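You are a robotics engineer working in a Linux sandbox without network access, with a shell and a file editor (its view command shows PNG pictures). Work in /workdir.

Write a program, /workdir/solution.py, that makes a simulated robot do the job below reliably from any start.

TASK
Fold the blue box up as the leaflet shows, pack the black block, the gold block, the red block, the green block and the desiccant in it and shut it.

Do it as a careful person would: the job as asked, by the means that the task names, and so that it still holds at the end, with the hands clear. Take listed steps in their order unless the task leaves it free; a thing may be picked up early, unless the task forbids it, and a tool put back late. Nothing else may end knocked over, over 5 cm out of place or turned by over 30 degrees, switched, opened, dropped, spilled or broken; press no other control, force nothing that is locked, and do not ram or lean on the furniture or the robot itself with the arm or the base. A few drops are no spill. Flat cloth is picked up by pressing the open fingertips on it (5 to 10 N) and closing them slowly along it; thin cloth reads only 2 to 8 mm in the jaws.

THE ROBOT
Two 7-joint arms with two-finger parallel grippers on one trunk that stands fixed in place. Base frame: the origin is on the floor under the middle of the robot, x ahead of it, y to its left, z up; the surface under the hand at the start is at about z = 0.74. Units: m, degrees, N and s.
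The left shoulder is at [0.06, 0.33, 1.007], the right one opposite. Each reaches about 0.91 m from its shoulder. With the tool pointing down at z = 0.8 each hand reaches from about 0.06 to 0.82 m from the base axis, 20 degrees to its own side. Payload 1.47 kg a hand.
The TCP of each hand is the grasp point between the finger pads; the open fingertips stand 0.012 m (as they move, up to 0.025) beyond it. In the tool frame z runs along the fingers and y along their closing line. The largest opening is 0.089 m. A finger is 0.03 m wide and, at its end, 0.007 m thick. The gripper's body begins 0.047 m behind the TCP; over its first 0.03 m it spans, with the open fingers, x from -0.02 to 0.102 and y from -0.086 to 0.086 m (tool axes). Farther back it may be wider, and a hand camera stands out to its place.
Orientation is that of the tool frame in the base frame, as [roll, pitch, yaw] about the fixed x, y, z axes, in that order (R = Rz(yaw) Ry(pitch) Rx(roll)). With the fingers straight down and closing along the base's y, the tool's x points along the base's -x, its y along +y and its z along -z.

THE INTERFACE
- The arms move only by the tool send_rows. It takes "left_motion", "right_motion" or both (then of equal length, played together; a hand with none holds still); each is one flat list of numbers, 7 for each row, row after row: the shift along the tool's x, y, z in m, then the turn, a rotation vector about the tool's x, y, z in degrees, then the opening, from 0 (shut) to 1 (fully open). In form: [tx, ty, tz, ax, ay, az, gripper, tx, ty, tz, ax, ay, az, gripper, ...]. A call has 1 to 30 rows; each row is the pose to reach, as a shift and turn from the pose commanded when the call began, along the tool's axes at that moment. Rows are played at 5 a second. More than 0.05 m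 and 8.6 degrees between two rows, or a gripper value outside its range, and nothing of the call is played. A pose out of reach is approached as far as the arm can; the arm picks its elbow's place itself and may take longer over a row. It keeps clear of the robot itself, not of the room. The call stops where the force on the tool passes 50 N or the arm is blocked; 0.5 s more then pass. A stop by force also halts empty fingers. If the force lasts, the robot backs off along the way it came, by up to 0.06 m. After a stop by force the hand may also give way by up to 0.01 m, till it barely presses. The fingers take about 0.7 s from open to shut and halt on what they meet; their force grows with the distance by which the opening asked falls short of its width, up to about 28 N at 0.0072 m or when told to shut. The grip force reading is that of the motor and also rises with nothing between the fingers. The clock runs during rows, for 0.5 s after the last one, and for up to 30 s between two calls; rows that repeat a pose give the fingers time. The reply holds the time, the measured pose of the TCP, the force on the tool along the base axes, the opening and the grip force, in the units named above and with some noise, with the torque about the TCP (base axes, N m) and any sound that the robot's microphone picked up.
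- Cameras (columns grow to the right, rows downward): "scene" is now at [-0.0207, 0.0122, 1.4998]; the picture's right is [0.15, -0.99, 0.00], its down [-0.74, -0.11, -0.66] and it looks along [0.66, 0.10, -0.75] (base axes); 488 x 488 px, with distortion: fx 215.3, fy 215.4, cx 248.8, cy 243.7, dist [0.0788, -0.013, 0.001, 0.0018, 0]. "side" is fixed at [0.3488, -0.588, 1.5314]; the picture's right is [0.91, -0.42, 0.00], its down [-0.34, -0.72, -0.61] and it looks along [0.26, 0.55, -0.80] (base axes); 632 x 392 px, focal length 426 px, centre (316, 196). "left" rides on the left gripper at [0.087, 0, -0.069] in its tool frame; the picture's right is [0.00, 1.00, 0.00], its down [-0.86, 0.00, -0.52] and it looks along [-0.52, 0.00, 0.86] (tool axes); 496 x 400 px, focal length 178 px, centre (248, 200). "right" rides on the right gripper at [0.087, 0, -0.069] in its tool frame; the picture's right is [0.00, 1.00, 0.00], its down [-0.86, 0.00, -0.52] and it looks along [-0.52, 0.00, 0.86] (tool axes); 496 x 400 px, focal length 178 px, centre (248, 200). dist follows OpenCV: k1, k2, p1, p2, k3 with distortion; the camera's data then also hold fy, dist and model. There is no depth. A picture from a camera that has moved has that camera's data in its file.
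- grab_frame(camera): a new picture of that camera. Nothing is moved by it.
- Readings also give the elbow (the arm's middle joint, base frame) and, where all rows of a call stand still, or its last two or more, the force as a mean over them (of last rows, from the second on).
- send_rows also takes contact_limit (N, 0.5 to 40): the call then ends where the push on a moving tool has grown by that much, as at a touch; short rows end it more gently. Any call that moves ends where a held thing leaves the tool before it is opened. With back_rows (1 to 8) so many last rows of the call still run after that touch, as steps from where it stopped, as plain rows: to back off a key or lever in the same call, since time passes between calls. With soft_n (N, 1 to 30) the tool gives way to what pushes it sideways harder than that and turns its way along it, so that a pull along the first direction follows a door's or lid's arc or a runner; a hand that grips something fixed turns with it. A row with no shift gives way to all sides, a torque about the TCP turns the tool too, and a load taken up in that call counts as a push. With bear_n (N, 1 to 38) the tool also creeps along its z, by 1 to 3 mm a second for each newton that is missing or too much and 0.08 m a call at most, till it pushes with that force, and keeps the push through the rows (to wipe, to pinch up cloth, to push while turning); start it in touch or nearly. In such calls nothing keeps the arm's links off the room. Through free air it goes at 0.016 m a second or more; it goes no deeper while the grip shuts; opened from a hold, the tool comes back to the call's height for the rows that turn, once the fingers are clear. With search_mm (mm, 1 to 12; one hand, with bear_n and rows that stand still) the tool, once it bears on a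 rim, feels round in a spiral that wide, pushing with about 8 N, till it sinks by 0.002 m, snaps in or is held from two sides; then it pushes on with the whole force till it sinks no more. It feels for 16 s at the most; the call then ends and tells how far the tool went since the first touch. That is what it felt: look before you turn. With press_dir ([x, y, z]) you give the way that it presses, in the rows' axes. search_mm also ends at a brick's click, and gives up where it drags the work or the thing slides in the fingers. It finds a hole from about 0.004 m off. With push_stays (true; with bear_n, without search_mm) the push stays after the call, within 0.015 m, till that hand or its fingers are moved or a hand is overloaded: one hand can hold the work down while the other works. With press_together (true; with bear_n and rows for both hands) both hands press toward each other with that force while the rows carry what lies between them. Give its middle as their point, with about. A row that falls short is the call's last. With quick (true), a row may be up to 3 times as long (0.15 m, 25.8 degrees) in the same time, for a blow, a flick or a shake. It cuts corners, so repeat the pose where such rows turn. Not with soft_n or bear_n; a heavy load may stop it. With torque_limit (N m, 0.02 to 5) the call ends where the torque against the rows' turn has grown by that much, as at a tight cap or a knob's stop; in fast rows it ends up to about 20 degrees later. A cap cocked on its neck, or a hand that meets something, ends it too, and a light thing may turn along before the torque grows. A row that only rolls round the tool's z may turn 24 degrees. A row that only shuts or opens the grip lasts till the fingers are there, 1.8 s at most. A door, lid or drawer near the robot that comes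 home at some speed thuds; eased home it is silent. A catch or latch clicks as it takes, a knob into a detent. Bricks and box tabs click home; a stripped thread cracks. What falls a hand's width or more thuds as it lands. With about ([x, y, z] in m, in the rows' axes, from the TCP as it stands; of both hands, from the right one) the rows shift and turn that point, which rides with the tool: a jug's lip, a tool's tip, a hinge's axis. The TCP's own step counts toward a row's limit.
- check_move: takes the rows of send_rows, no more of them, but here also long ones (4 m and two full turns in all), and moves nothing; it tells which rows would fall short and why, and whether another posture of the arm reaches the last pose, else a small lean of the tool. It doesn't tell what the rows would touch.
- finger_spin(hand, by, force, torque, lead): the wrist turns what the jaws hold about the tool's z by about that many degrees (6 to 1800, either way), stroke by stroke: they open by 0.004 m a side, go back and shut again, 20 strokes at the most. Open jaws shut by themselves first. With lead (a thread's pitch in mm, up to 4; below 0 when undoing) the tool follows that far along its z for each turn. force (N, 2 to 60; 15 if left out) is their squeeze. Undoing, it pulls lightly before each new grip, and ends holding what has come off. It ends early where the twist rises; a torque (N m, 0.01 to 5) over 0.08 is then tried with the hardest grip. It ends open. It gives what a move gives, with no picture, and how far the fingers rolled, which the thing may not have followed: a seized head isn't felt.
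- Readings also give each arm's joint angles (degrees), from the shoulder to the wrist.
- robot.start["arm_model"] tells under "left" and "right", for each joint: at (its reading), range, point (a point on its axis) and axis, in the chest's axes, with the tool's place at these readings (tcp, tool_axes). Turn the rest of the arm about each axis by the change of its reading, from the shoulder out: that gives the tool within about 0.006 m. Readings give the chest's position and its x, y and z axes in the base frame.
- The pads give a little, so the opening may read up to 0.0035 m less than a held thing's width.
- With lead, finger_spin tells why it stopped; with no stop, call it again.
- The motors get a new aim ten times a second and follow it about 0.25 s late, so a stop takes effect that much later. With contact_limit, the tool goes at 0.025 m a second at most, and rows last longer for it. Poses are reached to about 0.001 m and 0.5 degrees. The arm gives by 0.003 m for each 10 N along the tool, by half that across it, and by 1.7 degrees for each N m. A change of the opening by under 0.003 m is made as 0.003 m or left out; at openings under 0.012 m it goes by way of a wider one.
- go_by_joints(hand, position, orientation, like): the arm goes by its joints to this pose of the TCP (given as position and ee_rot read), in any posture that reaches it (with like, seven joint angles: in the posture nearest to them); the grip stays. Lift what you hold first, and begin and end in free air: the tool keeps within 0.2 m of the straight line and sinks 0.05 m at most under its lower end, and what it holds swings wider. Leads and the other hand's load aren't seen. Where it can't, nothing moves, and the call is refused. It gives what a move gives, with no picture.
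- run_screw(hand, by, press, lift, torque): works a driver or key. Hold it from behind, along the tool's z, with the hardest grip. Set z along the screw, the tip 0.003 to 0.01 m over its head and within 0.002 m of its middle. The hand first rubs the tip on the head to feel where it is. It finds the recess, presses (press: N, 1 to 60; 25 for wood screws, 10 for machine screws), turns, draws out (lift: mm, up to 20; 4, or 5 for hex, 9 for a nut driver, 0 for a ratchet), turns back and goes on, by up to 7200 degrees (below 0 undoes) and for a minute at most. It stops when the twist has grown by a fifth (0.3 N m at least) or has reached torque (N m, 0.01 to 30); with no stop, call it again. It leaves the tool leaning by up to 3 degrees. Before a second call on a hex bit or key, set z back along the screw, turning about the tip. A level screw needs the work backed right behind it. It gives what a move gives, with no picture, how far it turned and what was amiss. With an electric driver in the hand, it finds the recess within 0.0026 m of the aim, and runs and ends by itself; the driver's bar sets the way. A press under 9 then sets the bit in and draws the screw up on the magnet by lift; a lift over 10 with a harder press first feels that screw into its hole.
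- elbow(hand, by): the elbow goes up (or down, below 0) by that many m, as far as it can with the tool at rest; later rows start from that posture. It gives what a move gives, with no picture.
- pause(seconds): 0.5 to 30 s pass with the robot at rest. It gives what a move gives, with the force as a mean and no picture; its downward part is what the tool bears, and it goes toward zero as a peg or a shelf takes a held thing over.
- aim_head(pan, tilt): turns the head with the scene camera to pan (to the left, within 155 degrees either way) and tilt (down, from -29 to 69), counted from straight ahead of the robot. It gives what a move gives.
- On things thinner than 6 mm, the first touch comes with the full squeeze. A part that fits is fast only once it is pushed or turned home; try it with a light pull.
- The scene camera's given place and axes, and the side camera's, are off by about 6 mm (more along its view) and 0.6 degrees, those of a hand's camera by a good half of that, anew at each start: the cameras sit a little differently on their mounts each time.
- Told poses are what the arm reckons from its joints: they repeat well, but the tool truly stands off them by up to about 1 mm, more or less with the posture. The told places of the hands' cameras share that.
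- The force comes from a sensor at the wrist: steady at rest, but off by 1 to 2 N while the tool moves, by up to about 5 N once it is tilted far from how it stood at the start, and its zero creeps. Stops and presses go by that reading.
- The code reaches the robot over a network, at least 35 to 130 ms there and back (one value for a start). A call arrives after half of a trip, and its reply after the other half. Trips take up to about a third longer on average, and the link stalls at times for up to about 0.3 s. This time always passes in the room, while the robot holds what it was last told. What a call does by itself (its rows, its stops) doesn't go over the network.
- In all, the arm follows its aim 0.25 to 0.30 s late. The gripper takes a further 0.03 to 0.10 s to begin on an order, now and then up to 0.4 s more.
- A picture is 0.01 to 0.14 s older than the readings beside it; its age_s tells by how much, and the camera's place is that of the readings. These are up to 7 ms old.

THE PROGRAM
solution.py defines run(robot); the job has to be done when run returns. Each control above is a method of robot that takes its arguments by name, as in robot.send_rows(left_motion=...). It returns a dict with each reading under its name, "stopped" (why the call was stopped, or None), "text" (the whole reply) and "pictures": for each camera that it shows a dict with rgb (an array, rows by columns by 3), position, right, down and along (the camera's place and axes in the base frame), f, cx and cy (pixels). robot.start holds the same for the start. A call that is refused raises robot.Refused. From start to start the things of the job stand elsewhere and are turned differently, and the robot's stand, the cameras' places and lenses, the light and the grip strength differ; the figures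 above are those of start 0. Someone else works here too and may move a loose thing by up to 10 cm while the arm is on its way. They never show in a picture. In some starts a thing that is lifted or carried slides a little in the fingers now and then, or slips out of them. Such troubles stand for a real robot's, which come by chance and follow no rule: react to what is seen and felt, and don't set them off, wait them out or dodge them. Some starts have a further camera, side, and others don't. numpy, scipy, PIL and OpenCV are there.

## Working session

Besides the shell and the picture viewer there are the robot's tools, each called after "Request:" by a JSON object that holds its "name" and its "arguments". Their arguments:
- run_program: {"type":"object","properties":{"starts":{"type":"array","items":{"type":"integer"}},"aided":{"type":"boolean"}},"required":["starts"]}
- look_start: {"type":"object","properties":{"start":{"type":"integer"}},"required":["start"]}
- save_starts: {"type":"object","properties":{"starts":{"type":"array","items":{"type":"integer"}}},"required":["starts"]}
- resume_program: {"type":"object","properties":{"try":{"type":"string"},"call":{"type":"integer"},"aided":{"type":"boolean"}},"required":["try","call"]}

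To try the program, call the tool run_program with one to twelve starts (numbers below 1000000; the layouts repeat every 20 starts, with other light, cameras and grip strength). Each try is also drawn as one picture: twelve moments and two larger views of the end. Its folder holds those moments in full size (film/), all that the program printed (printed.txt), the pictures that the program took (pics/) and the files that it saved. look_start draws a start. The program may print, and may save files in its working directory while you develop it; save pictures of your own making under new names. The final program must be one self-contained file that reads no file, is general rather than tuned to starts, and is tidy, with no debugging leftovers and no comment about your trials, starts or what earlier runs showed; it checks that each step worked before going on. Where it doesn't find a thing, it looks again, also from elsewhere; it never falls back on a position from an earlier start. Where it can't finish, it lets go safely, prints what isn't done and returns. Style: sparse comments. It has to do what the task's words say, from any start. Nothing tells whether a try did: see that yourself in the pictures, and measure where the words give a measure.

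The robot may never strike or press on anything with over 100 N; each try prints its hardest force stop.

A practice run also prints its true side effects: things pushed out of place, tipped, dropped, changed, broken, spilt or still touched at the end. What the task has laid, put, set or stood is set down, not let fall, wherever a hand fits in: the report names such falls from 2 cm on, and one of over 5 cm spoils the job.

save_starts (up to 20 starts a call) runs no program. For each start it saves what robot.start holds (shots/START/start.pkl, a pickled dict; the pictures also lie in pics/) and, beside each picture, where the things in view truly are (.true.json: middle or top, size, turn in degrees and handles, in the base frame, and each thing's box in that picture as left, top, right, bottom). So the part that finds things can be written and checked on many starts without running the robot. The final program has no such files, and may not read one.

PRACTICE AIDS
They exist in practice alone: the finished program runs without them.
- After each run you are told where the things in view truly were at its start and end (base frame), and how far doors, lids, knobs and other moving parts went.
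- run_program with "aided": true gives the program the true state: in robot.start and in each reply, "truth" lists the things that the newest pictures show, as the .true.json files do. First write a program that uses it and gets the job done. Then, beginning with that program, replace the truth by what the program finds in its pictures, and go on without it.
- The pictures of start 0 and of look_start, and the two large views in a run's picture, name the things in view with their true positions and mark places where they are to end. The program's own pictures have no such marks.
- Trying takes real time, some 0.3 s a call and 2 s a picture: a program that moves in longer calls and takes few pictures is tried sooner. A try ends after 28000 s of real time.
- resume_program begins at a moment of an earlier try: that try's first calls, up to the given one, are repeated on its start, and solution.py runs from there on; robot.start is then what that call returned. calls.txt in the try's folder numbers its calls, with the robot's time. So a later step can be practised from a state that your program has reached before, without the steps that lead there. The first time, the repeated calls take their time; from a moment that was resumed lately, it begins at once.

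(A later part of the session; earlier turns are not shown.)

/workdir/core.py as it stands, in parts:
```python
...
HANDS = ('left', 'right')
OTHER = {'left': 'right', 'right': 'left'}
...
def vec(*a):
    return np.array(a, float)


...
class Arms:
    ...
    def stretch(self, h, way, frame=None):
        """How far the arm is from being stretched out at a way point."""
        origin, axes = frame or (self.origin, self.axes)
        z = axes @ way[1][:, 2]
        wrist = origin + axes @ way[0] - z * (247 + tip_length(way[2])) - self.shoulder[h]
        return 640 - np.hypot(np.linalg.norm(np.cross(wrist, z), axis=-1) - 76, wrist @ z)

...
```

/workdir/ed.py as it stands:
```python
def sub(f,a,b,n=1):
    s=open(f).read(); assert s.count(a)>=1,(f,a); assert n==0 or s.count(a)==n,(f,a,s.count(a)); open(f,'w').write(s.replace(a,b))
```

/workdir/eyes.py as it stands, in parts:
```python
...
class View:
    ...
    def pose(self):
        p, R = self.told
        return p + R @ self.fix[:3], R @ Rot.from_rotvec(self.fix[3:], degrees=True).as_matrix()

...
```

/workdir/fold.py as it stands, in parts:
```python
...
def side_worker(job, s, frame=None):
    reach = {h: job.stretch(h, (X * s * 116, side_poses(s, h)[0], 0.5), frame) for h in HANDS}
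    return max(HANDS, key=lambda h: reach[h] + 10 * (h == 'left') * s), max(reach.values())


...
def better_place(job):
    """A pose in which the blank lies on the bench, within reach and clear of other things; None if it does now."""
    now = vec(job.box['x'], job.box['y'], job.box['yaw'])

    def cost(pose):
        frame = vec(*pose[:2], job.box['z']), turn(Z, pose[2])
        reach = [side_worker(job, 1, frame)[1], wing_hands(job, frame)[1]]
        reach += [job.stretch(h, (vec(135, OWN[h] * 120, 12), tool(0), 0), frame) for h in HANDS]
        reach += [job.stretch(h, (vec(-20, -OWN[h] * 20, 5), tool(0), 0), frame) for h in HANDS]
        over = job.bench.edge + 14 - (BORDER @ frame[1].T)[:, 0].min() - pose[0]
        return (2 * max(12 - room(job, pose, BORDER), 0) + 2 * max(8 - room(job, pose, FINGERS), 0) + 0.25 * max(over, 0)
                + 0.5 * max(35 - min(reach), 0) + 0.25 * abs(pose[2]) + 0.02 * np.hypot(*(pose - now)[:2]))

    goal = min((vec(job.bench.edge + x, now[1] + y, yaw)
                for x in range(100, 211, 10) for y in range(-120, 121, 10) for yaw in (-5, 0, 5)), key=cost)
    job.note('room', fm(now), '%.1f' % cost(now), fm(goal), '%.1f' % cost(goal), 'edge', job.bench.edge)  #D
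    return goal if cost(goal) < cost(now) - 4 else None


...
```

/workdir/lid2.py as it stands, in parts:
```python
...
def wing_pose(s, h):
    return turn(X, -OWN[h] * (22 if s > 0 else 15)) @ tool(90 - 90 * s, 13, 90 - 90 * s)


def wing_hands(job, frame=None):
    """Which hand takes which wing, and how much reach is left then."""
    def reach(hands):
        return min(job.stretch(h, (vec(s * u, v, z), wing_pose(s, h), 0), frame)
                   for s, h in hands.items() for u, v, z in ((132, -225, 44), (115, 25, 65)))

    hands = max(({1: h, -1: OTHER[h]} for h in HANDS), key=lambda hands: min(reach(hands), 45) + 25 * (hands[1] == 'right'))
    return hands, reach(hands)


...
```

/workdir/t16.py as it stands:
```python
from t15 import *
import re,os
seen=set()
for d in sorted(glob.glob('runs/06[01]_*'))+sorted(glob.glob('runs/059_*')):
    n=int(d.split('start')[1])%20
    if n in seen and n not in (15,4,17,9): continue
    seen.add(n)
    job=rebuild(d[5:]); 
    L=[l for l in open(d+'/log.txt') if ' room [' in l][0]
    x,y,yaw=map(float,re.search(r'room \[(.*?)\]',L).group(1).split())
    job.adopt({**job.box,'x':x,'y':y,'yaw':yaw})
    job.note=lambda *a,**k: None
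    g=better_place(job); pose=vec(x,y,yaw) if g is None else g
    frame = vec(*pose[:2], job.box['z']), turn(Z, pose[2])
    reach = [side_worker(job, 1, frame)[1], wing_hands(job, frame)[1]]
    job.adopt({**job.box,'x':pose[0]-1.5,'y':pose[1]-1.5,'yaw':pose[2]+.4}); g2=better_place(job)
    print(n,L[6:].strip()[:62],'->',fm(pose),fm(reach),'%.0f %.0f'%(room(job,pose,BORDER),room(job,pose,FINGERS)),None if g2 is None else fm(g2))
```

```bash
cd /workdir && python3 - <<'E'
from ed import sub
sub('lid2.py','''    """Which hand takes which wing, and how much reach is left then."""
    def reach(hands):
        return min(job.stretch(h, (vec(s * u, v, z), wing_pose(s, h), 0), frame)
                   for s, h in hands.items() for u, v, z in ((132, -225, 44), (115, 25, 65)))

    hands = max(({1: h, -1: OTHER[h]} for h in HANDS), key=lambda hands: min(reach(hands), 45) + 25 * (hands[1] == 'right'))
    return hands, reach(hands)
''','''    """Which hand takes which wing, and how much reach is left at the ends of their ways."""
    def reach(hands):
        return [job.stretch(h, (vec(s * u, v, z), wing_pose(s, h), 0), frame)
                for s, h in hands.items() for u, v, z in ((132, -225, 44), (115, 25, 65))]

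    hands = max(({1: h, -1: OTHER[h]} for h in HANDS), key=lambda hands: min(*reach(hands), 45) + 25 * (hands[1] == 'right'))
    return hands, reach(hands)
''')
sub('fold.py','''        reach = [side_worker(job, 1, frame)[1], wing_hands(job, frame)[1]]
''','''        reach = [side_worker(job, 1, frame)[1], *wing_hands(job, frame)[1]]
''')
sub('fold.py','''                + 0.5 * max(35 - min(reach), 0) + 0.25 * abs(pose[2]) + 0.02 * np.hypot(*(pose - now)[:2]))
''','''                + 0.5 * max(35 - min(reach), 0) + 0.2 * max(max(reach) - 470, 0)
                + 0.25 * abs(pose[2]) + 0.02 * np.hypot(*(pose - now)[:2]))
''')
sub('fold.py','for y in range(-120, 121, 10)','for y in range(-150, 151, 10)')
sub('fold.py','''    """A pose in which the blank lies on the bench, within reach and clear of other things; None if it does now."""''',
'''    """A pose in which the blank lies on the bench, clear of other things, neither too far nor too near; None if it does now."""''')
sub('t16.py','''    reach = [side_worker(job, 1, frame)[1], wing_hands(job, frame)[1]]''','''    w=wing_hands(job, frame); reach = [side_worker(job, 1, frame)[1], min(w[1]), max(w[1]), w[0][1]=='left']''')
sub('t16.py',"(15,4,17,9)","(1,16,5)")
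sub('t16.py',"L[6:].strip()[:62]","L[12:].strip()[:44]")
E
time python3 t16.py
```

```text
4 568 -10.6 -13.1] 33.9 [540 -81 0.0] 5.7 edge -> [520 -41 5.0] [32 31 307 0.0] 58 19 None
17 599 74 -16.8] 58.6 [530 -26 5.0] 14.6 edge 4 -> [540 -76 0.0] [33 33 274 0.0] 72 32 None
10 465 15.2 -11.3] 38.5 [452 15.2 0.0] 0.3 edge -> [452 15.2 0.0] [85 85 400 0.0] 17 10 None
18 501 -5.0 12.7] 35.6 [500 -25 0.0] 0.4 edge 3 -> [500 -25 0.0] [48 56 338 0.0] 19 10 None
19 531 66 -11.8] 19.9 [502 26 0.0] 1.9 edge 372 -> [502 26 0.0] [46 35 371 0.0] 20 43 None
16 419 92 -11.1] 13.1 [412 132 0.0] 0.8 edge 27 -> [442 162 0.0] [154 69 437 1.0] 22 8 None
1 377 160 -3.3] 0.8 [372 160 0.0] 0.1 edge 212 -> [382 50 0.0] [163 130 472 0.0] 44 10 None
2 484 -143 0.0] 0.0 [480 -143 0.0] 0.1 edge 32 -> [484 -143 0.0] [108 41 257 0.0] 19 15 None
5 474 201 -14.2] 40.4 [428 151 0.0] 1.4 edge 2 -> [438 91 0.0] [132 61 460 0.0] 31 10 None
9 575 145 -11.5] 80.7 [498 45 0.0] 5.4 edge 36 -> [498 35 0.0] [54 35 379 0.0] 64 32 None
11 412 -63 -23] 30.6 [408 -63 0.0] 0.1 edge 268 -> [408 -63 0.0] [147 141 365 0.0] 43 38 None
13 433 -60 17.1] 36.8 [438 -60 0.0] 0.1 edge 26 -> [428 -60 0.0] [128 135 357 0.0] 47 21 None
0 527 -18.6 -33] 62.2 [512 -29 0.0] 0.4 edge 3 -> [512 -29 0.0] [39 46 327 0.0] 32 22 None
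1 379 160 -3.4] 0.9 [382 160 0.0] 0.1 edge 212 -> [382 50 0.0] [163 130 472 0.0] 45 10 None
12 565 -0.6 -3.2] 55.4 [498 19.4 0.0] 2.2 edge  -> [488 49 0.0] [69 38 396 0.0] 49 9 None
14 512 53 -14.9] 16.9 [480 53 0.0] 0.6 edge 320 -> [480 53 0.0] [78 43 405 0.0] 33 14 None
15 575 42 -8.2] 33.8 [530 -38 0.0] 14.5 edge 42 -> [520 12.0 0.0] [24 24 348 0.0] 53 20 None
16 423 92 -11.3] 12.1 [412 132 0.0] 0.8 edge 27 -> [442 162 0.0] [154 69 437 1.0] 21 8 None
3 413 48 -24] 39.9 [396 58 0.0] 0.4 edge 216.0 -> [396 58 0.0] [155 114 469 0.0] 28 15 None
6 502 -84 -2.8] 15.2 [480 -84 0.0] 0.4 edge 32 -> [480 -44 0.0] [74 81 338 0.0] 37 11 None
7 434 -1.8 -21] 43.2 [422 -1.8 0.0] 0.2 edge 2 -> [422 -1.8 0.0] [104 119 407 0.0] 32 8 None
8 415 76 -6.3] 7.0 [412 46 0.0] 0.6 edge 272.0 -> [412 46 0.0] [135 106 450 0.0] 18 9 None
16 421 90 -11.6] 13.3 [412 140 0.0] 1.0 edge 27 -> [442 160 0.0] [153 69 439 1.0] 22 10 None
real	2m28.619s
user	2m30.170s
sys	0m0.766s
```

```bash
cd /workdir && ls && cat final.sh mk.sh && wc -l core.py eyes.py things.py job.py fold.py lid2.py pack2.py main.py
```

```text
__pycache__
core.py
dev.py
ed.py
eyes.py
faults.py
final.sh
fold.py
job.py
kin.py
last.sh
lay.py
lib0.py
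lid.py
lid2.py
main.py
mk.sh
mont.py
old
pack.py
pack2.py
pics
rd.py
rect.py
runs
shots
sm.py
solution.py
st.py
start0
steps.py
t1.py
t10.py
t11.py
t12.py
t13.py
t14.py
t15.py
t16.py
t17.py
t18.py
t2.py
t3.py
t4.py
t5.py
t6.py
t7.py
t8.py
t9.py
t9b.py
t_common.py
t_plan.py
things.py
v
cat core.py eyes.py things.py job.py fold.py lid2.py pack2.py main.py | grep -v '#D$' > solution.py
python3 - <<'P'
import ast,re,builtins,collections
src=open('solution.py').read(); T=ast.parse(src)
words=collections.Counter(re.findall(r'[A-Za-z_]\w*',src))
print('once:',[n.name for n in ast.walk(T) if isinstance(n,(ast.FunctionDef,ast.ClassDef)) and words[n.name]<2],
      [n.attr for n in ast.walk(T) if isinstance(n,ast.Attribute) and isinstance(n.ctx,ast.Store) and words[n.attr]<2])
glob={n.name for n in T.body if isinstance(n,(ast.FunctionDef,ast.ClassDef))}|{x.id for n in T.body if not isinstance(n,(ast.FunctionDef,ast.ClassDef)) for x in ast.walk(n) if isinstance(x,ast.Name) and isinstance(x.ctx,ast.Store)}|{(a.asname or a.name) for n in T.body if isinstance(n,(ast.Import,ast.ImportFrom)) for a in n.names}
print('unused globals',[g for g in glob if words[g]<2])
for f in [n for c in T.body for n in ([c] if isinstance(c,ast.FunctionDef) else c.body if isinstance(c,ast.ClassDef) else []) if isinstance(n,ast.FunctionDef)]:
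    st={x.id for x in ast.walk(f) if isinstance(x,ast.Name) and isinstance(x.ctx,ast.Store)}|{a.arg for x in ast.walk(f) if isinstance(x,ast.arguments) for a in x.args+x.kwonlyargs+[y for y in (x.vararg,x.kwarg) if y]}|{x.name for x in ast.walk(f) if isinstance(x,(ast.FunctionDef,ast.ExceptHandler)) and x is not f and x.name}
    ld={x.id for x in ast.walk(f) if isinstance(x,ast.Name) and isinstance(x.ctx,ast.Load)}
    if st-ld-{'_','self'}: print(f.name,'unused',st-ld-{'_','self'})
    if ld-st-glob-set(dir(builtins)): print(f.name,'undefined',ld-st-glob-set(dir(builtins)))
print('job attrs missing',{a for a in re.findall(r'job\.(\w+)',src) if not re.search(r'def %s\(|self\.%s\b'%(a,a),src)})
print(len(src.split('\n')),'lines; longest',sorted(map(len,src.split('\n')))[-8:])
P
#!/bin/bash
cd /workdir; touch lid2.py pack2.py; cat core.py eyes.py things.py job.py dev.py fold.py lid2.py pack2.py main.py ${1:-} > solution.py; python3 -m py_compile solution.py && echo built
  279 core.py
  262 eyes.py
  150 things.py
  142 job.py
  298 fold.py
  195 lid2.py
  216 pack2.py
   83 main.py
 1625 total
```

```bash
cd /workdir && cat job.py main.py
```

```text
# ---------------------------------------------------------------- keeping track of the box

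class Job(Arms):
    def __init__(self, robot):
        super().__init__(robot)
        self.box = {**dict.fromkeys(PANELS, 0.), 'x': 480., 'y': 0., 'z': 740., 'yaw': 0.}
        self.fix, self.wood, self.items = {}, {}, {}
        self.bench, self.views, self.worked = None, [], set()
        self.adopt(self.box)

    def adopt(self, box):
        """Takes the box to lie so; what is in it goes along."""
        R, t = frames(box)['base']
        for name, (place, yaw) in self.items.items():
            if abs(self.inside(place)).max() < 75:
                self.items[name] = t + R @ self.inside(place), yaw + box['yaw'] - self.box['yaw']
        self.box, self.axes, self.origin = box, R, t

    def look(self, *cameras):
        views = []
        for name in cameras or HANDS:
            self.call('grab_frame', camera=name)
            views.append(View(name, self.last['pictures'][name], self.width(name) if name in HANDS else 0.,
                              self.fix.get(name, np.zeros(6)), self.wood.get(name)))
            for h in set(HANDS) - {name}:
                for body in self.bodies(h):
                    views[-1].hide(body)
        return views

    def top(self):
        """A height at which the hands pass over the box."""
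        highest = max((PANELS[n].corners @ R.T + t)[:, 2].max() for n, (R, t) in frames(self.box).items())
        return max(130., 35 + highest - self.box['z'])

    def hover(self, height=170., u=0., cams=None):
        goals = {}
        for h, v in zip(HANDS, (120, -180)):
            cam = self.posture(h, self.way(h)[1])[3] if cams is None else -OWN[h] * cams
            goals[h] = vec(u, v, max(height, self.top())), self.axes.T @ tool(cam), self.grip[h] if cams is None else 0.
        self.travel(self.top(), **goals)

    def survey(self):
        """Finds the blank, calibrates the hands' cameras on it, and maps the bench."""
        views = [View(n, p, self.width(n) if n in HANDS else 0.) for n, p in self.last['pictures'].items() if n != 'side']
        for pan in (0, 35, -35, None):
            box, area = search(views, self.box, np.arange(-60, 61, 3.))
            if area > 60000:
                break
            if pan is None:
                raise Failed('the blank is not in sight')
            self.call('aim_head', pan=pan, tilt=50)
            views += self.look('scene')
        self.adopt({**box, 'yaw': 0., 'y': box['y'] + 70 * (1 - cos(box['yaw']))})
        for h in HANDS:
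            self.unwind(h)
        for least in (0.8, 0.72, 0.6):
            views = []
            for height, u, cams in ((220, 70, 165), (200, 50, 90), (150, 10, 0)):
                self.hover(height, u, cams)
                views += self.look()
            box = search(views, box, box['yaw'] + np.arange(-30, 31, 3.))[0]
            box, share = fit(views, box, dict(x=20, y=20, z=1, yaw=5), calibrate=True)
            self.adopt(box)
            self.note('survey %.2f' % share, *[fm(v.fix) for v in views[:2]])  #D
            if share > least:
                break
        else:
            raise Failed("the blank doesn't show its whole outline")
        for h in HANDS:
            own = [v for v in views if v.name == h]
            ring = np.vstack([v.read(v.rgb, at + 9 * normal) for v in own for _, _, at, normal in [outline(v, box)]])
            warmth = ring[:, 0] / (ring[:, 2] + 1)
            self.fix[h], self.wood[h] = own[0].fix, np.median(ring[warmth >= np.median(warmth)], 0)
            for v in own:
                v.wood = self.wood[h]
        self.spot(views, ITEMS)
        self.bench = Bench(views, box, self.items)

    def spot(self, views, names, levels=(0,)):
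        """Notes where the things are that show well enough in the views."""
        for name in names:
            place, yaw, share = find_item(views, name, self.box['z'] + vec(*levels), self.origin)
            self.note_item(name, place, yaw, share)  #D
            if share > 0.5:
                self.items[name] = place, yaw
            else:
                self.items.pop(name, None)

    def locate(self, *creases):
        """Measures where the box is and how the creases named stand."""
        views = self.views = self.look()
        self.worked |= set(creases)
        loose = {**dict(x=10, y=10, yaw=3), **dict.fromkeys(sorted(self.worked), 3)}
        fits = []
        for lost in (False, True):
            box = search(views, self.box, self.box['yaw'] + np.arange(-32, 33, 4.))[0] if lost else self.box
            box = fit(views, box, dict(x=10, y=10, yaw=3), reaches=(12, 6, 3))[0]
            if creases:
                expected, share = fit(views, box, loose, reaches=(6, 3, 2))
                fits.append((expected, share - 0.05 - 0.08 * lost))
            for name in creases:
                box = scan(views, box, name)
            box, share = fit(views, box, loose, reaches=(6, 3, 2))
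            fits.append((box, share - 0.08 * lost))
            best = max(fits, key=lambda f: f[1])
            if best[1] > 0.66:
                break
        self.note_box(*best)  #D
        moved = np.hypot(best[0]['x'] - self.box['x'], best[0]['y'] - self.box['y'])
        if best[1] < (0.3 if moved < 6 and not creases else 0.5):
            raise Mishap('the box is not as expected')
        self.adopt(best[0])

    def confirm(self, hidden=False):
        """Checks that the box still lies where it did, unless the hands are known to hide much of it."""
        before = self.origin
        try:
            self.locate()
        except Mishap:
            if not hidden:
                raise
        if np.linalg.norm(self.origin - before) > 12:
            raise Mishap('the box has been moved')

    def review(self, *creases):
        """Looks at the box from above, and from other places if that doesn't show it."""
        for place in ((170, 0), (260, 30, 0), (300, 60, 70), (340, -60, 0)):
            try:
                self.hover(*place)
                return self.locate(*creases)
            except Mishap:
                creases = tuple(n for n in PANELS if n in self.worked and (n in creases or place[0] > 280))
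        raise Failed('the box is not in sight')

    def station(self, holder, spot, R, force, worker, start, bias=(0, 0, 0)):
        """Puts one hand down on the base to hold it, and the other above where it is to begin."""
        self.travel(self.top(), (worker,), **{holder: (vec(*spot, 0), R, 0.), worker: start})
        self.confirm()
        self.press(holder, (*spot, 3), R, force, bias)
        self.confirm(hidden=True)


# ---------------------------------------------------------------- the job

def back_off(job):
    """Lets go and draws both hands back along their fingers."""
    for h in HANDS:
        job.aim[h] = job.measured(h)
    held = [h for h in HANDS if job.width(h) > max(1, job.grip[h] * STROKE + 1)]
    for ways in ({h: (None, None, min(1., job.width(h) / STROKE + 0.15)) for h in held},
                 {h: (job.way(h)[0] - job.way(h)[1][:, 2] * 60,) for h in HANDS}):
        if ways:
            with suppress(Mishap):
                job.go(**ways, step=15, rest=1, slack=100)


def until(job, what, creases, done, step, *args, tries=4):
    """Repeats a step till a look at the box shows that it has worked."""
    for again in range(tries):
        job.note('STEP', what)  #D
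        job.fault(what, again, args)  #D
        try:
            if again and step is not make_room and job.box['near side'] > 80 and lid_angles(job.box)[1] < 90:
                make_room(job)
            step(job, *args)
        except Mishap as mishap:
            print(f'{what}: {mishap}')
            back_off(job)
        job.review(*creases)
        if done():
            return
    raise Failed(what + " didn't work")


def fold_tray(job):
    for s in (-1, 1):
        if s > 0:
            until(job, 'making room', [], lambda: better_place(job) is None, make_room)
        name = SIDE[s] + ' side'
        creases = [name, SIDE[s] + ' front ear', SIDE[s] + ' back ear']
        until(job, 'folding the ' + name, creases, lambda: job.box[name] > 80, fold_side, s)
    for end in (1, -1):
        ears = [f'{SIDE[s]} {END[end]} ear' for s in SIDE]
        until(job, f'folding the {END[end]} ears', ears, lambda: all(ear_is_in(job, n) for n in ears), fold_ears, end)
    until(job, 'rolling the front wall', FRONT[:1], lambda: job.box['front wall'] > 83, fold_front)
    job.box.update(LATCHED)
    job.worked -= set(LATCHED)


def fold_lid(job):
    until(job, 'raising the back wall', LID, lambda: lid_angles(job.box)[1] > 30, raise_back)
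    for s in (1, -1):
        name = SIDE[s] + ' wing'
        until(job, 'bending the ' + name, ['back wall', 'lid', name], lambda: job.box[name] > 28, bend_wing, s)
    until(job, 'bending the flap', LID, lambda: job.box['flap'] > 75, bend_flap)


def fill(job):
    for name in ITEMS * 3:
        if not is_packed(job, name):
            until(job, 'packing the ' + name, [], lambda: seen_packed(job, name), pack, name, tries=6)
    if not all(is_packed(job, name) for name in ITEMS):
        raise Failed('not all is in the box')


def shut(job):
    until(job, 'turning the lid over', LID[:2], lambda: lid_is_in(job, 140), carry_lid)
    until(job, 'shutting the lid', ['lid'], lambda: lid_is_in(job, 176.5), tuck_lid)


def run(robot):
    job = Job(robot)
    job = Dev(robot)  #D
    stages = {'finding the blank': Job.survey, 'folding the tray': fold_tray, 'folding the lid': fold_lid,
              'packing': fill, 'shutting the box': shut}
    for done, stage in enumerate(stages.values()):
        try:
            stage(job)
        except (Failed, Mishap) as failure:
            back_off(job)
            print(f'Gave up: {failure}. Not done:', ', '.join(list(stages)[done:]))
            return
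    print('The box is folded, packed and shut.')
```

```bash
cd /workdir && cat lid2.py
```

```text
# ---------------------------------------------------------------- the lid

LID = ('back wall', 'lid', 'flap')


def lid_axes(a):
    """Along a lid that is turned by a, and out of its inner face."""
    return vec(0, -cos(a), sin(a)), vec(0, sin(a), cos(a))


def lid_point(wall, a, along, inward=0.):
    d, n = lid_axes(a)
    return vec(0, -86.5, 1.5) + 49 * lid_axes(wall)[0] + along * d + inward * n


def lid_angles(box):
    return box['back wall'], box['back wall'] + box['lid']


def hold_tray(job, start):
    job.station('left', (-10, 0), tool(0, 25, 90), 25, 'right', start, -Y * 2)


def raise_back(job):
    """Lifts the end of the lid, pinches it and carries it over till the back wall stands."""
    flap = Flap(job, 'right', Y * -86.5, -Y, 253.5, tool(0, 8, -90))
    hold_tray(job, flap.at(270, 0))
    for lifts in range(3):
        wall, a = lid_angles(job.box)
        end = lid_point(wall, a, 163) + 41.5 * lid_axes(a + job.box['flap'])[0]
        if end[2] > 18:
            break
        if lifts == 2:
            raise Mishap("the lid's end doesn't come up")
        flap.feel_floor()
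        flap.lift(bearing(vec(253, end[2])) * (end[2] > 6), 6, 34)
        job.wait(2)
        flap.go([flap.at(285 * cos(b), 285 * sin(b)) for b in (32, 22)], rest=1)
        job.box.update({'back wall': 1., 'lid': 6.})
        job.locate(*LID)
    low = max(3., bearing(vec(-86.5 - end[1], end[2])) - 9)
    flap.go([flap.at(282, max(50, end[2] + 20)), flap.at(282, end[2] + 10, 1, 27),
             flap.at(278 * cos(low), 278 * sin(low) - 3, 1, 27)], step=20)
    flap.go([flap.at(239 * cos(b), 239 * sin(b), 1, np.interp(b, (5, 25), (27, 32))) for b in np.linspace(low, 48, 10)], step=15)
    hold = lambda b, g=0., r=238.: (vec(0, -86.5, 1.5) + lid_axes(b)[0] * r, tool(0, 90 - b, -90), g)
    flap.go(hold(52, 0, 235), rest=2, step=10)
    job.note('  grip', hands=['right'], names=LID)  #D
    if job.width('right') < 1:
        raise Mishap("the lid isn't in the fingers")
    flap.go([hold(b) for b in range(56, 105, 4)], step=18, rest=20)
    job.note('  up', hands=['right'], names=LID)  #D
    flap.go([hold(b) for b in range(98, 49, -6)], step=25)
    flap.go(hold(50, 0.7), rest=1)
    flap.go(hold(50, 0.7, 300))
    job.release('left')
    job.box.update(zip(LID, (42., 6., 0.)))


def bend_wing(job, s):
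    """Pinches a wing of the raised lid and rolls it up."""
    def at(t, along=118., g=0.):
        wall, a = lid_angles(job.box)
        d, n = lid_axes(a)
        crease = lid_point(wall, a, along) + X * s * 77.5
        return crease + 31 * (X * s * cos(t) + n * sin(t)), turn(d, s * t) @ tool(0, 90 - a, -90), g

    name = SIDE[s] + ' wing'
    rest = job.box[name]
    hold_tray(job, at(rest, 240, 0.8))
    job.go(right=[at(rest, 240, 0.8), at(rest, 170, 0.8)], rest=1)
    job.lower('right', at(rest, 118, 0.8))
    job.go(right=at(rest), rest=2)
    job.note('  grip', hands=['right'], names=LID + (name,))  #D
    if job.width('right') < 1:
        raise Mishap("the wing isn't in the fingers")
    job.go(right=[at(t) for t in np.linspace(rest, 80, 9)[1:]], twist=5, rest=18)
    job.note('  up', hands=['right'], names=LID + (name,))  #D
    job.go(right=[at(t) for t in (70, 60, 50, 40)], twist=5)
    job.go(right=at(40, 118, 0.4), rest=2)
    job.go(right=at(40, 240, 0.4))
    job.release('left')
    job.box[name] = 40.


def bend_flap(job):
    """Pinches the flap, lays the lid down under it and folds the flap over."""
    def at(k, r=27., g=0.):
        wall, a = (1 - k) * vec(*lid_angles(job.box))
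        b = a + (1 - k) * job.box['flap'] + 90 * k
        return lid_point(wall, a, 163) + lid_axes(b)[0] * r, tool(0, 90 - b, -90), g

    hold_tray(job, at(0, 100, 0.9))
    job.go(right=at(0, 100, 0.9), rest=1)
    job.lower('right', at(0, 26, 0.9))
    job.go(right=at(0, 26), rest=2)
    job.note('  grip', hands=['right'], names=LID)  #D
    if job.width('right') < 1:
        raise Mishap("the flap isn't in the fingers")
    job.go(right=[at(k) for k in np.linspace(0, 1, 13)[1:]], step=12, twist=5)
    Flap(job, 'right', Y * -298.5, -Y, 36, tool(0, 8, -90)).overfold(min(172, 156 + 0.2 * job.box['flap']))
    job.release('left')
    job.box.update(zip(LID, (8., 7., 90.)))


def wing_pose(s, h):
    return turn(X, -OWN[h] * (22 if s > 0 else 15)) @ tool(90 - 90 * s, 13, 90 - 90 * s)


def wing_hands(job, frame=None):
    """Which hand takes which wing, and how much reach is left at the ends of their ways."""
    def reach(hands):
        return [job.stretch(h, (vec(s * u, v, z), wing_pose(s, h), 0), frame)
                for s, h in hands.items() for u, v, z in ((132, -225, 44), (115, 25, 65))]

    hands = max(({1: h, -1: OTHER[h]} for h in HANDS), key=lambda hands: min(*reach(hands), 45) + 25 * (hands[1] == 'right'))
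    return hands, reach(hands)


def carry_lid(job):
    """Squeezes the wings in from both sides and carries the lid over by them, into the tray."""
    hands = wing_hands(job)[0]

    def at(s, a, t, clear=0.):
        R, (wall0, a0) = wing_pose(s, hands[s]), lid_angles(job.box)
        wall = np.interp(a, (min(a0, 99), 100), (wall0, 91))
        u = 79 + np.interp(t, (0, 40, 60, 78, 100), (41, 31.4, 20.5, 8.5, -4.5)) + np.interp(t, (60, 90), (-3, 0)) + clear
        point = lid_point(wall, a, np.interp(a, (15, 100, 158), (98, 102, 110)), 41 * sin(min(t, 80)) - 13)
        return point + X * s * u + 15 * R[:, 0], R, 0.

    def both(points, **args):
        job.go(**{h: [at(s, *p) for p in points] for s, h in hands.items()}, **args)

    job.travel(job.top(), HANDS, **{h: at(s, lid_angles(job.box)[1], 30, 10) for s, h in hands.items()})
    job.confirm()
    a0 = lid_angles(job.box)[1]
    both([(a0, 30, 10)], step=20)
    both([(a0, t) for t in range(40, 101, 10)], step=6, rest=1)
    names = LID + ('far wing', 'near wing')  #D
    job.note('  squeeze', hands=HANDS, names=names)  #D
    stages = [a0] + [b for b in (70, 110, 135, 156) if b > min(a0, 100)]
    for a, b in zip(stages, stages[1:]):
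        both([(c, 100) for c in np.linspace(a, b, 9)[1:]], step=12)
        job.note('  a%d' % b, hands=HANDS, names=names)  #D
    both([(stages[-1], 100, 25)], step=8)
    job.go(**{h: (job.way(h)[0] + Z * 90,) for h in HANDS})
    job.box.update({'back wall': 91., 'lid': 62., 'far wing': 88., 'near wing': 88.})


def lid_is_in(job, angle):
    """Whether the last look showed the lid over so far, with no wing or flap outside the walls."""
    wall, a = lid_angles(job.box)
    rows = [(X * s, [lid_point(wall, a, along, 22) + X * s * 95 for along in range(50, 131, 10)]) for s in SIDE]
    for out, points in rows + [(Y, [vec(u, 103, 50) for u in range(-40, 41, 10)])]:
        points = job.origin + np.array(points) @ job.axes.T
        for v in job.views:
            bare = ~hits(frames(job.box), v.pose()[0], points - 7 * job.axes @ out, True)
            if v.read(v.blue * v.free, v.project(points))[bare].sum() > 4:
                return False
    return a > angle


def tuck_lid(job):
    """Presses the lid down with one hand while the other tucks the flap in behind the front wall."""
    pressing, tucking = tool(0, 22, -90), tool(0, 40, 90)
    press = lambda a: (lid_point(90, a, 118, -1.5) + Z * 2.5, pressing, 0.)

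    def tuck(a, f):
        hinge, (d, n) = lid_point(90, a, 163), lid_axes(a + f)
        r = min(30., (hinge[2] - 63.5) / -d[2])
        return hinge + r * d - 1.5 * n + vec(0, 5.1, -4.3), tucking, 0.

    a0 = min(lid_angles(job.box)[1], 158)
    job.travel(job.top(), HANDS, right=press(a0 - 8), left=(vec(0, 125, 0), tucking, 0.))
    job.confirm()
    job.lower('right', press(a0 - 6))
    job.tare('right')
    job.go(right=press(158), left=[(vec(0, 120, 85),), tuck(158, 60)], step=12, rest=1)
    job.tare('left')
    names = LID + ('far wing', 'near wing')  #D
    for a, f in ((158, 85), (160, 103), (164, 104), (168, 102), (172, 95)):
        job.go(right=press(a), left=tuck(a, f), step=5, rest=1)
        job.note('  a%d' % a, hands=HANDS, names=names)  #D
        if job.force('right')[2] > 9:
            raise Mishap("the lid doesn't go in")
    job.shift('left', vec(0, 25, 15))
    for a in (176, 179, 180.5, 182):
        job.go(right=press(a), step=4, rest=1)
        job.note('  a%d' % a, hands=['right'], names=names)  #D
        if job.force('right')[2] > 6:
            break
    job.wait(4)
    job.shift('right', Z * 60)
    job.box.update(zip(LID, (90., 90., 90.)))
```

```bash
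cd /workdir && cat fold.py
```

```text
# ---------------------------------------------------------------- making room

def side_poses(s, worker):
    """The worker's and the holder's axes for folding a side, and where the holder presses."""
    k = OWN[worker]
    return tool(-90 * k, 8, 90 - 90 * s), tool(90 + 90 * s, 30, -k * (90 + 10 * s)), (-30 * s, -20 * k)


def side_worker(job, s, frame=None):
    reach = {h: job.stretch(h, (X * s * 116, side_poses(s, h)[0], 0.5), frame) for h in HANDS}
    return max(HANDS, key=lambda h: reach[h] + 10 * (h == 'left') * s), max(reach.values())


BORDER = np.vstack([p.rim[p.cut][::2] for n, p in PANELS.items() if 'near' not in n or 'wing' in n])
FINGERS = np.array([(162, -20, 0), (162, 20, 0), (152, 115, 0), (152, -110, 0), (145, -225, 0)]
                   + [(u, v, 0) for u in (-20, 20) for v in (206, 222, -355, -368, -380)])


def room(job, pose, points):
    """The least free distance round points of the box if it lay at a pose (x, y, yaw)."""
    points = points @ turn(Z, pose[2]).T + vec(*pose[:2], 0)
    clear = [np.linalg.norm((points - place)[:, :2], axis=1) - 28 for place, _ in job.items.values()]
    return np.min([job.bench.room(points)] + clear)


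def better_place(job):
    """A pose in which the blank lies on the bench, clear of other things, neither too far nor too near; None if it does now."""
    now = vec(job.box['x'], job.box['y'], job.box['yaw'])

    def cost(pose):
        frame = vec(*pose[:2], job.box['z']), turn(Z, pose[2])
        reach = [side_worker(job, 1, frame)[1], *wing_hands(job, frame)[1]]
        reach += [job.stretch(h, (vec(135, OWN[h] * 120, 12), tool(0), 0), frame) for h in HANDS]
        reach += [job.stretch(h, (vec(-20, -OWN[h] * 20, 5), tool(0), 0), frame) for h in HANDS]
        over = job.bench.edge + 14 - (BORDER @ frame[1].T)[:, 0].min() - pose[0]
        return (2 * max(12 - room(job, pose, BORDER), 0) + 2 * max(8 - room(job, pose, FINGERS), 0) + 0.25 * max(over, 0)
                + 0.5 * max(35 - min(reach), 0) + 0.2 * max(max(reach) - 470, 0)
                + 0.25 * abs(pose[2]) + 0.02 * np.hypot(*(pose - now)[:2]))

    goal = min((vec(job.bench.edge + x, now[1] + y, yaw)
                for x in range(100, 211, 10) for y in range(-150, 151, 10) for yaw in (-5, 0, 5)), key=cost)
    job.note('room', fm(now), '%.1f' % cost(now), fm(goal), '%.1f' % cost(goal), 'edge', job.bench.edge)  #D
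    return goal if cost(goal) < cost(now) - 4 else None


def make_room(job):
    """Draws the blank to a better place by its near side."""
    now, goal = vec(job.box['x'], job.box['y'], job.box['yaw']), better_place(job)
    if goal is None:
        return

    def track(via):
        return np.r_[np.linspace(now, via, 5)[1:], np.linspace(via, goal, 5)[1:]]

    def merit(via):
        length = np.linalg.norm(via - now) + np.linalg.norm(goal - via)
        return min([15] + [room(job, pose, BORDER) for pose in track(via)]) - 0.02 * length

    via = max((now + (goal - now) * first - X * back for first in np.ndindex(2, 2, 2) for back in (0, 20)), key=merit)
    wall = vec(-82.5, -30, 20)
    h = 'left' if min(now[1], goal[1]) > 60 else 'right'
    grip = wall, tool(-90 * OWN[h]), 0.6
    job.travel(job.top(), (h,), **{h: grip, OTHER[h]: (vec(0, OWN[OTHER[h]] * 300 - 30, 170), tool(0), 0)})
    job.confirm()
    job.lower(h, grip)
    job.go(**{h: (None, None, 0.)}, rest=2)
    if job.width(h) < 1:
        raise Mishap("the side isn't in the fingers")
    moves = [(job.inside(vec(*pose[:2], job.box['z'] + 0.5)), turn(Z, pose[2] - job.box['yaw'])) for pose in track(via)]
    job.go(**{h: [(t + Q @ wall, Q @ grip[1]) for t, Q in moves]}, step=12, twist=3, rest=1)
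    job.note('  slid', hands=[h])  #D
    job.go(**{h: [(None, None, 0.3), (job.way(h)[0] + Z * 70,)]})
    job.adopt({**job.box, **dict(zip(('x', 'y', 'yaw'), goal))})


# ---------------------------------------------------------------- folding the tray

class Flap:
    """A panel beyond a crease, worked by the pad of one hand's outer finger."""

    def __init__(self, job, h, hinge, out, length, R):
        self.job, self.h, self.hinge, self.out, self.length, self.R = job, h, np.array(hinge, float), out, length, R
        self.floor = self.depth = 0.

    def at(self, r, z, g=0.5, lean=0., side=1):
        R = turn(np.cross(Z, self.out), lean) @ self.R
        return pad(self.hinge + self.out * r + Z * z, R, g, self.out * side)

    def go(self, way, **args):
        self.job.go(**{self.h: way}, **args)

    def where(self, measured=True):
        tip, R, g = self.job.way(self.h, measured)
        p = 2 * tip - pad(tip, R, g, self.out)[0] - self.hinge
        return vec(p @ self.out, p[2])

    def force(self):
        f = self.job.force(self.h)
        return vec(f @ self.out, f[2])

    def feel_floor(self):
        r = self.length + 7
        self.go(self.at(r, 70))
        self.job.lower(self.h, self.at(r, 6))
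        self.job.tare(self.h)
        for z in (0.5, -1, -2.5, -4):
            self.go(self.at(r, z), step=3, rest=1)
            if self.force()[1] > 1.5:
                self.floor = z + min(self.force()[1] / 3, 1.5)
                break
        self.job.note('  floor %.1f' % self.floor, fm(self.force()))  #D

    def lift(self, rest, push, to, follow=0.3):
        """Pushes against the panel's edge and carries it up by friction; gives the angle reached."""
        L = self.length
        r, z = L * cos(rest), self.floor + (1 if rest else -1.2)
        self.depth = max(0., L * sin(rest) - 2)
        self.go([self.at(L + 7, self.where()[1]), self.at(L + 7, z + 1), self.at(r + 2, z)], step=8)
        self.go(self.at(r - 0.85 * push, z), step=3)
        out = [fm(self.where()), fm(self.force())]  #D
        if self.where()[0] < r - 7:
            self.job.note('  rode over', *out)  #D
            self.go(self.at(r - 8, 10), step=4)
            self.floor -= 0.7
            return 0.
        if not rest:
            self.hinge += self.out * np.clip(self.where()[0] - L, -4, 4)
        best, up = 0., vec(0, self.depth - self.floor)
        for _ in range(12):
            angle, aim = bearing(self.where() + up), self.where(False) + up
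            along = vec(cos(angle), sin(angle))
            out.append('%.0f:%.0f' % (angle, self.force() @ along))  #D
            if np.linalg.norm(self.force()) < 1:
                break
            best = angle
            if angle > to - 2:
                break
            goal = push * (np.interp(angle, (25, 50), (1, 0.55)) if rest else 1)
            aim = aim - along * np.clip(0.7 * (goal - self.force() @ along), -3, 3)
            rise = min(10., 1500 / L, to + 1 - angle) * vec(1, 2, 3) / 3
            self.go([self.at(*turn(Z, a)[:2, :2] @ aim - up, 0.5, -follow * max(0, angle + a - 15)) for a in rise], step=8)
        self.job.note('  lift', *out)  #D
        return best

    def erect(self, push, rest=0., first=26, to=52):
        """Stands the panel up from its resting angle."""
        L = self.length
        self.feel_floor()
        most = 0. if rest < 6 else 9 + 2 * min(rest, 40)
        for _ in range(5):
            reached = self.lift(0, push, first) if most < 12 else self.lift(max(3., 0.5 * (most - 9)), push, to)
            most = max(most, reached)
            if reached > to - 2:
                break
            self.job.wait(1)
        else:
            raise Mishap("a panel didn't come up")
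        self.go([self.at(L * cos(a) + 1.5 * sin(a) - np.interp(a, (55, 85), (5, 2)), L * sin(a) - self.depth - 3,
                         np.interp(a, (55, 75), (0.5, 0.35)), np.interp(a, (55, 85), (-10, -4)))
                 for a in range(58, 89, 6)], step=6)

    def poke(self, a):
        r = self.length - 9
        return self.at(r * cos(a) + 1.5 * sin(a), 1.5 + r * sin(a) - 1.5 * cos(a), 0.35, np.interp(a, (95, 150), (-4, 5)))

    def overfold(self, over, force=0.):
        """Folds the standing panel far over, so that it springs back to about square."""
        self.go([self.poke(a) for a in np.linspace(95, over, 8)], step=8, rest=1)
        for _ in range(6):
            more = force - np.linalg.norm(self.force())
            if more < 0.7:
                break
            self.job.shift(self.h, -(self.out * 0.4 + Z) * min(5, more), rest=1)
        self.job.note('  over', hands=[self.h], names=['far side', 'near side', 'flap'])  #D
        self.job.wait(4)
        self.go([self.poke(a) for a in np.linspace(over, 75, 6)], step=12, rest=1)
        self.job.shift(self.h, Z * 70)


def fold_side(job, s):
    name, worker = SIDE[s] + ' side', side_worker(job, s)[0]
    R, holding, spot = side_poses(s, worker)
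    flap = Flap(job, worker, X * s * 81.5, X * s, 48, R)
    job.station(OTHER[worker], spot, holding, 30, worker, flap.at(55, 0), X * s * 3)
    if job.box[name] < 50:
        flap.erect(14, job.box[name])
    else:
        job.lower(worker, flap.poke(job.box[name] - 25))
        job.tare(worker)
    flap.overfold(148, 14)
    job.release(OTHER[worker])
    job.box.update({name: 88., SIDE[s] + ' front ear': -18., SIDE[s] + ' back ear': -18.})


def fold_ears(job, end):
    """Sweeps the two ears at one end of the tray inward, past square."""
    worker = 'left' if end > 0 else 'right'
    job.station(OTHER[worker], (-10, -30 * end), tool(0, 25, -90 * end), 15, worker, (vec(-110, 150 * end, 0), tool(0), 0.))
    for s in (-1, 1):
        name = f'{SIDE[s]} {END[end]} ear'
        if ear_is_in(job, name):
            continue
        side, over = job.box[SIDE[s] + ' side'], 144 if end > 0 else 164
        hinge, inward = vec(s * 81.5, 84.5 if end > 0 else -83.5, 1.5), vec(-s * sin(side - 2), 0, cos(side - 2))

        def at(a):
            R = tool(0, np.interp(a, (45, 100), (0, 10)), 90 + 90 * s)
            along, normal = Y * end * cos(a) + inward * sin(a), Y * end * sin(a) - inward * cos(a)
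            reach = 15 * abs(normal @ R[:, 0]) + 6.7 * abs(normal @ R[:, 1]) + max(0., 20 * normal @ R[:, 2])
            return np.linalg.solve([along, normal, Z], [38 + along @ hinge, 1.5 + reach + normal @ hinge, 12]), R, 0.

        start = min(job.box[name], -34) - 24
        job.go(**{worker: (at(start)[0] + Z * 60, *at(start)[1:])})
        job.lower(worker, at(start))
        job.go(**{worker: [at(a) for a in np.linspace(start + 14, over, 15)]}, step=14, rest=15)
        job.note('  over', hands=[worker], names=[name])  #D
        job.go(**{worker: [at(a) for a in np.linspace(over, over / 2, 6)]}, step=14)
        job.shift(worker, Z * 60)
        job.box[name] = 0.58 * over
    job.release(OTHER[worker])


def ear_is_in(job, name):
    return job.box[name] > (74 if 'front' in name else 87)


FRONT = ('front wall', 'wall top', 'inner wall')
LATCHED = {**dict(zip(FRONT, (89.5, 92., 87.))), **{n: 90. for n in PANELS if 'side' in n or 'front ear' in n}}


def fold_front(job):
    """Stands the front wall up and rolls it over the ears till its tabs click into the base."""
    if 'front wall' in job.worked:
        job.locate(*FRONT)
    job.station('right', (-10, -30), tool(0, 25, -90), 28, 'left', (vec(0, 175, 0), tool(0, 8, 90), 0.5), Y * 3)
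    if job.box['front wall'] < 25:
        raise_front(job)
    roll_front(job)
    for u in (0, -45, 45):
        job.go(left=(vec(u, 80, 62), tool(0), 0.), rest=1)
        job.tare('left')
        for z in range(50, 34, -4):
            job.go(left=(vec(u, 80, z),), rest=1)
            if job.force('left')[2] > 22:
                break
        job.note('  seat', hands=['left'], names=FRONT)  #D
        job.go(left=(vec(u, 80, 70),))
        if job.clicks > 1:
            break
    job.release('right')
    job.box.update(LATCHED if job.clicks else zip(FRONT, (50., 50., 10.)))


def raise_front(job):
    flap = Flap(job, 'left', Y * 136, Y, 54.5, tool(0, 8, 90))
    flap.erect(9, sum(job.box[n] for n in FRONT), 44)
    flap.R = tool(0)
    flap.go([flap.at(1.5, 36, 0.3), flap.at(1.5, 30, 0.3), flap.at(1.5, 30, 0)], step=8, rest=2)
    job.note('  grip', hands=['left'], names=FRONT)  #D
    if job.width('left') < 1:
        raise Mishap("the front wall isn't in the fingers")
    flap.hinge -= Y * 49.5
    carry = lambda a: flap.at(49.5 * cos(a) + 1.5, 24 + 49.5 * sin(a), 0)
    flap.go([carry(a) for a in range(15, 91, 5)], step=6, rest=10)
    job.note('  up', hands=['left'], names=FRONT)  #D
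    flap.go([carry(a) for a in (80, 70, 60)], step=8)
    job.shift('left', 0, 0.7)
    job.shift('left', vec(0, 10, 50))
    job.box.update(zip(FRONT, (47., 30., 2.)))


def roll_front(job):
    flap = Flap(job, 'left', (0, 0, 0), Y, 0, tool(0))
    flap.go([flap.at(162, 120, 0, 25), flap.at(162, 65, 0, 25)], rest=1)
    job.tare('left')

    def roll(a):
        wall = np.interp(a, (120, 165, 185), (72, 82, 89))
        top = vec(86.5 + 49.5 * cos(wall), 1.5 + 49.5 * sin(wall))
        bend = wall + np.interp(a, (120, 165, 225), (45, 70, 85))
        r, z = top + 7 * vec(cos(bend), sin(bend)) + 37 * vec(cos(a), sin(a)) + 1.5 * vec(sin(a), -cos(a))
        lean = np.interp(a, (180, 225), (25, 0))
        face = 88.5 + 45 * cos(wall) + np.interp(a, (135, 165), (8, 0))
        return flap.at(r, z, np.interp(a, (120, 150), (0, 1)) * (face - r) / cos(lean) / STROKE, lean, -1)

    flap.go([flap.at(136, 72, 0, 25), flap.at(112, 85, 0, 25), roll(105), roll(120)], step=8)
    for a in range(135, 226, 15):
        flap.go([roll(a - 10), roll(a - 5), roll(a)], step=6)
        if a in (165, 195, 225): job.note('  roll%d' % a, hands=['left'], names=FRONT)  #D
        if job.force('left')[2] > 25:
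            raise Mishap("the front wall doesn't roll over")
    flap.go(flap.at(50, 7, 38.5 / STROKE, 0, -1), step=5, rest=1)
    flap.go([flap.at(88 if w else 83.3, 7, w / STROKE) for w in (28, 20, 14, 0)], step=3, rest=3)
    job.note('  pinch', hands=['left'], names=FRONT)  #D
    flap.go((vec(0, 83, 8), None, 0.4), rest=2)
    flap.go((vec(0, 83, 70), tool(0), 0.4))
```

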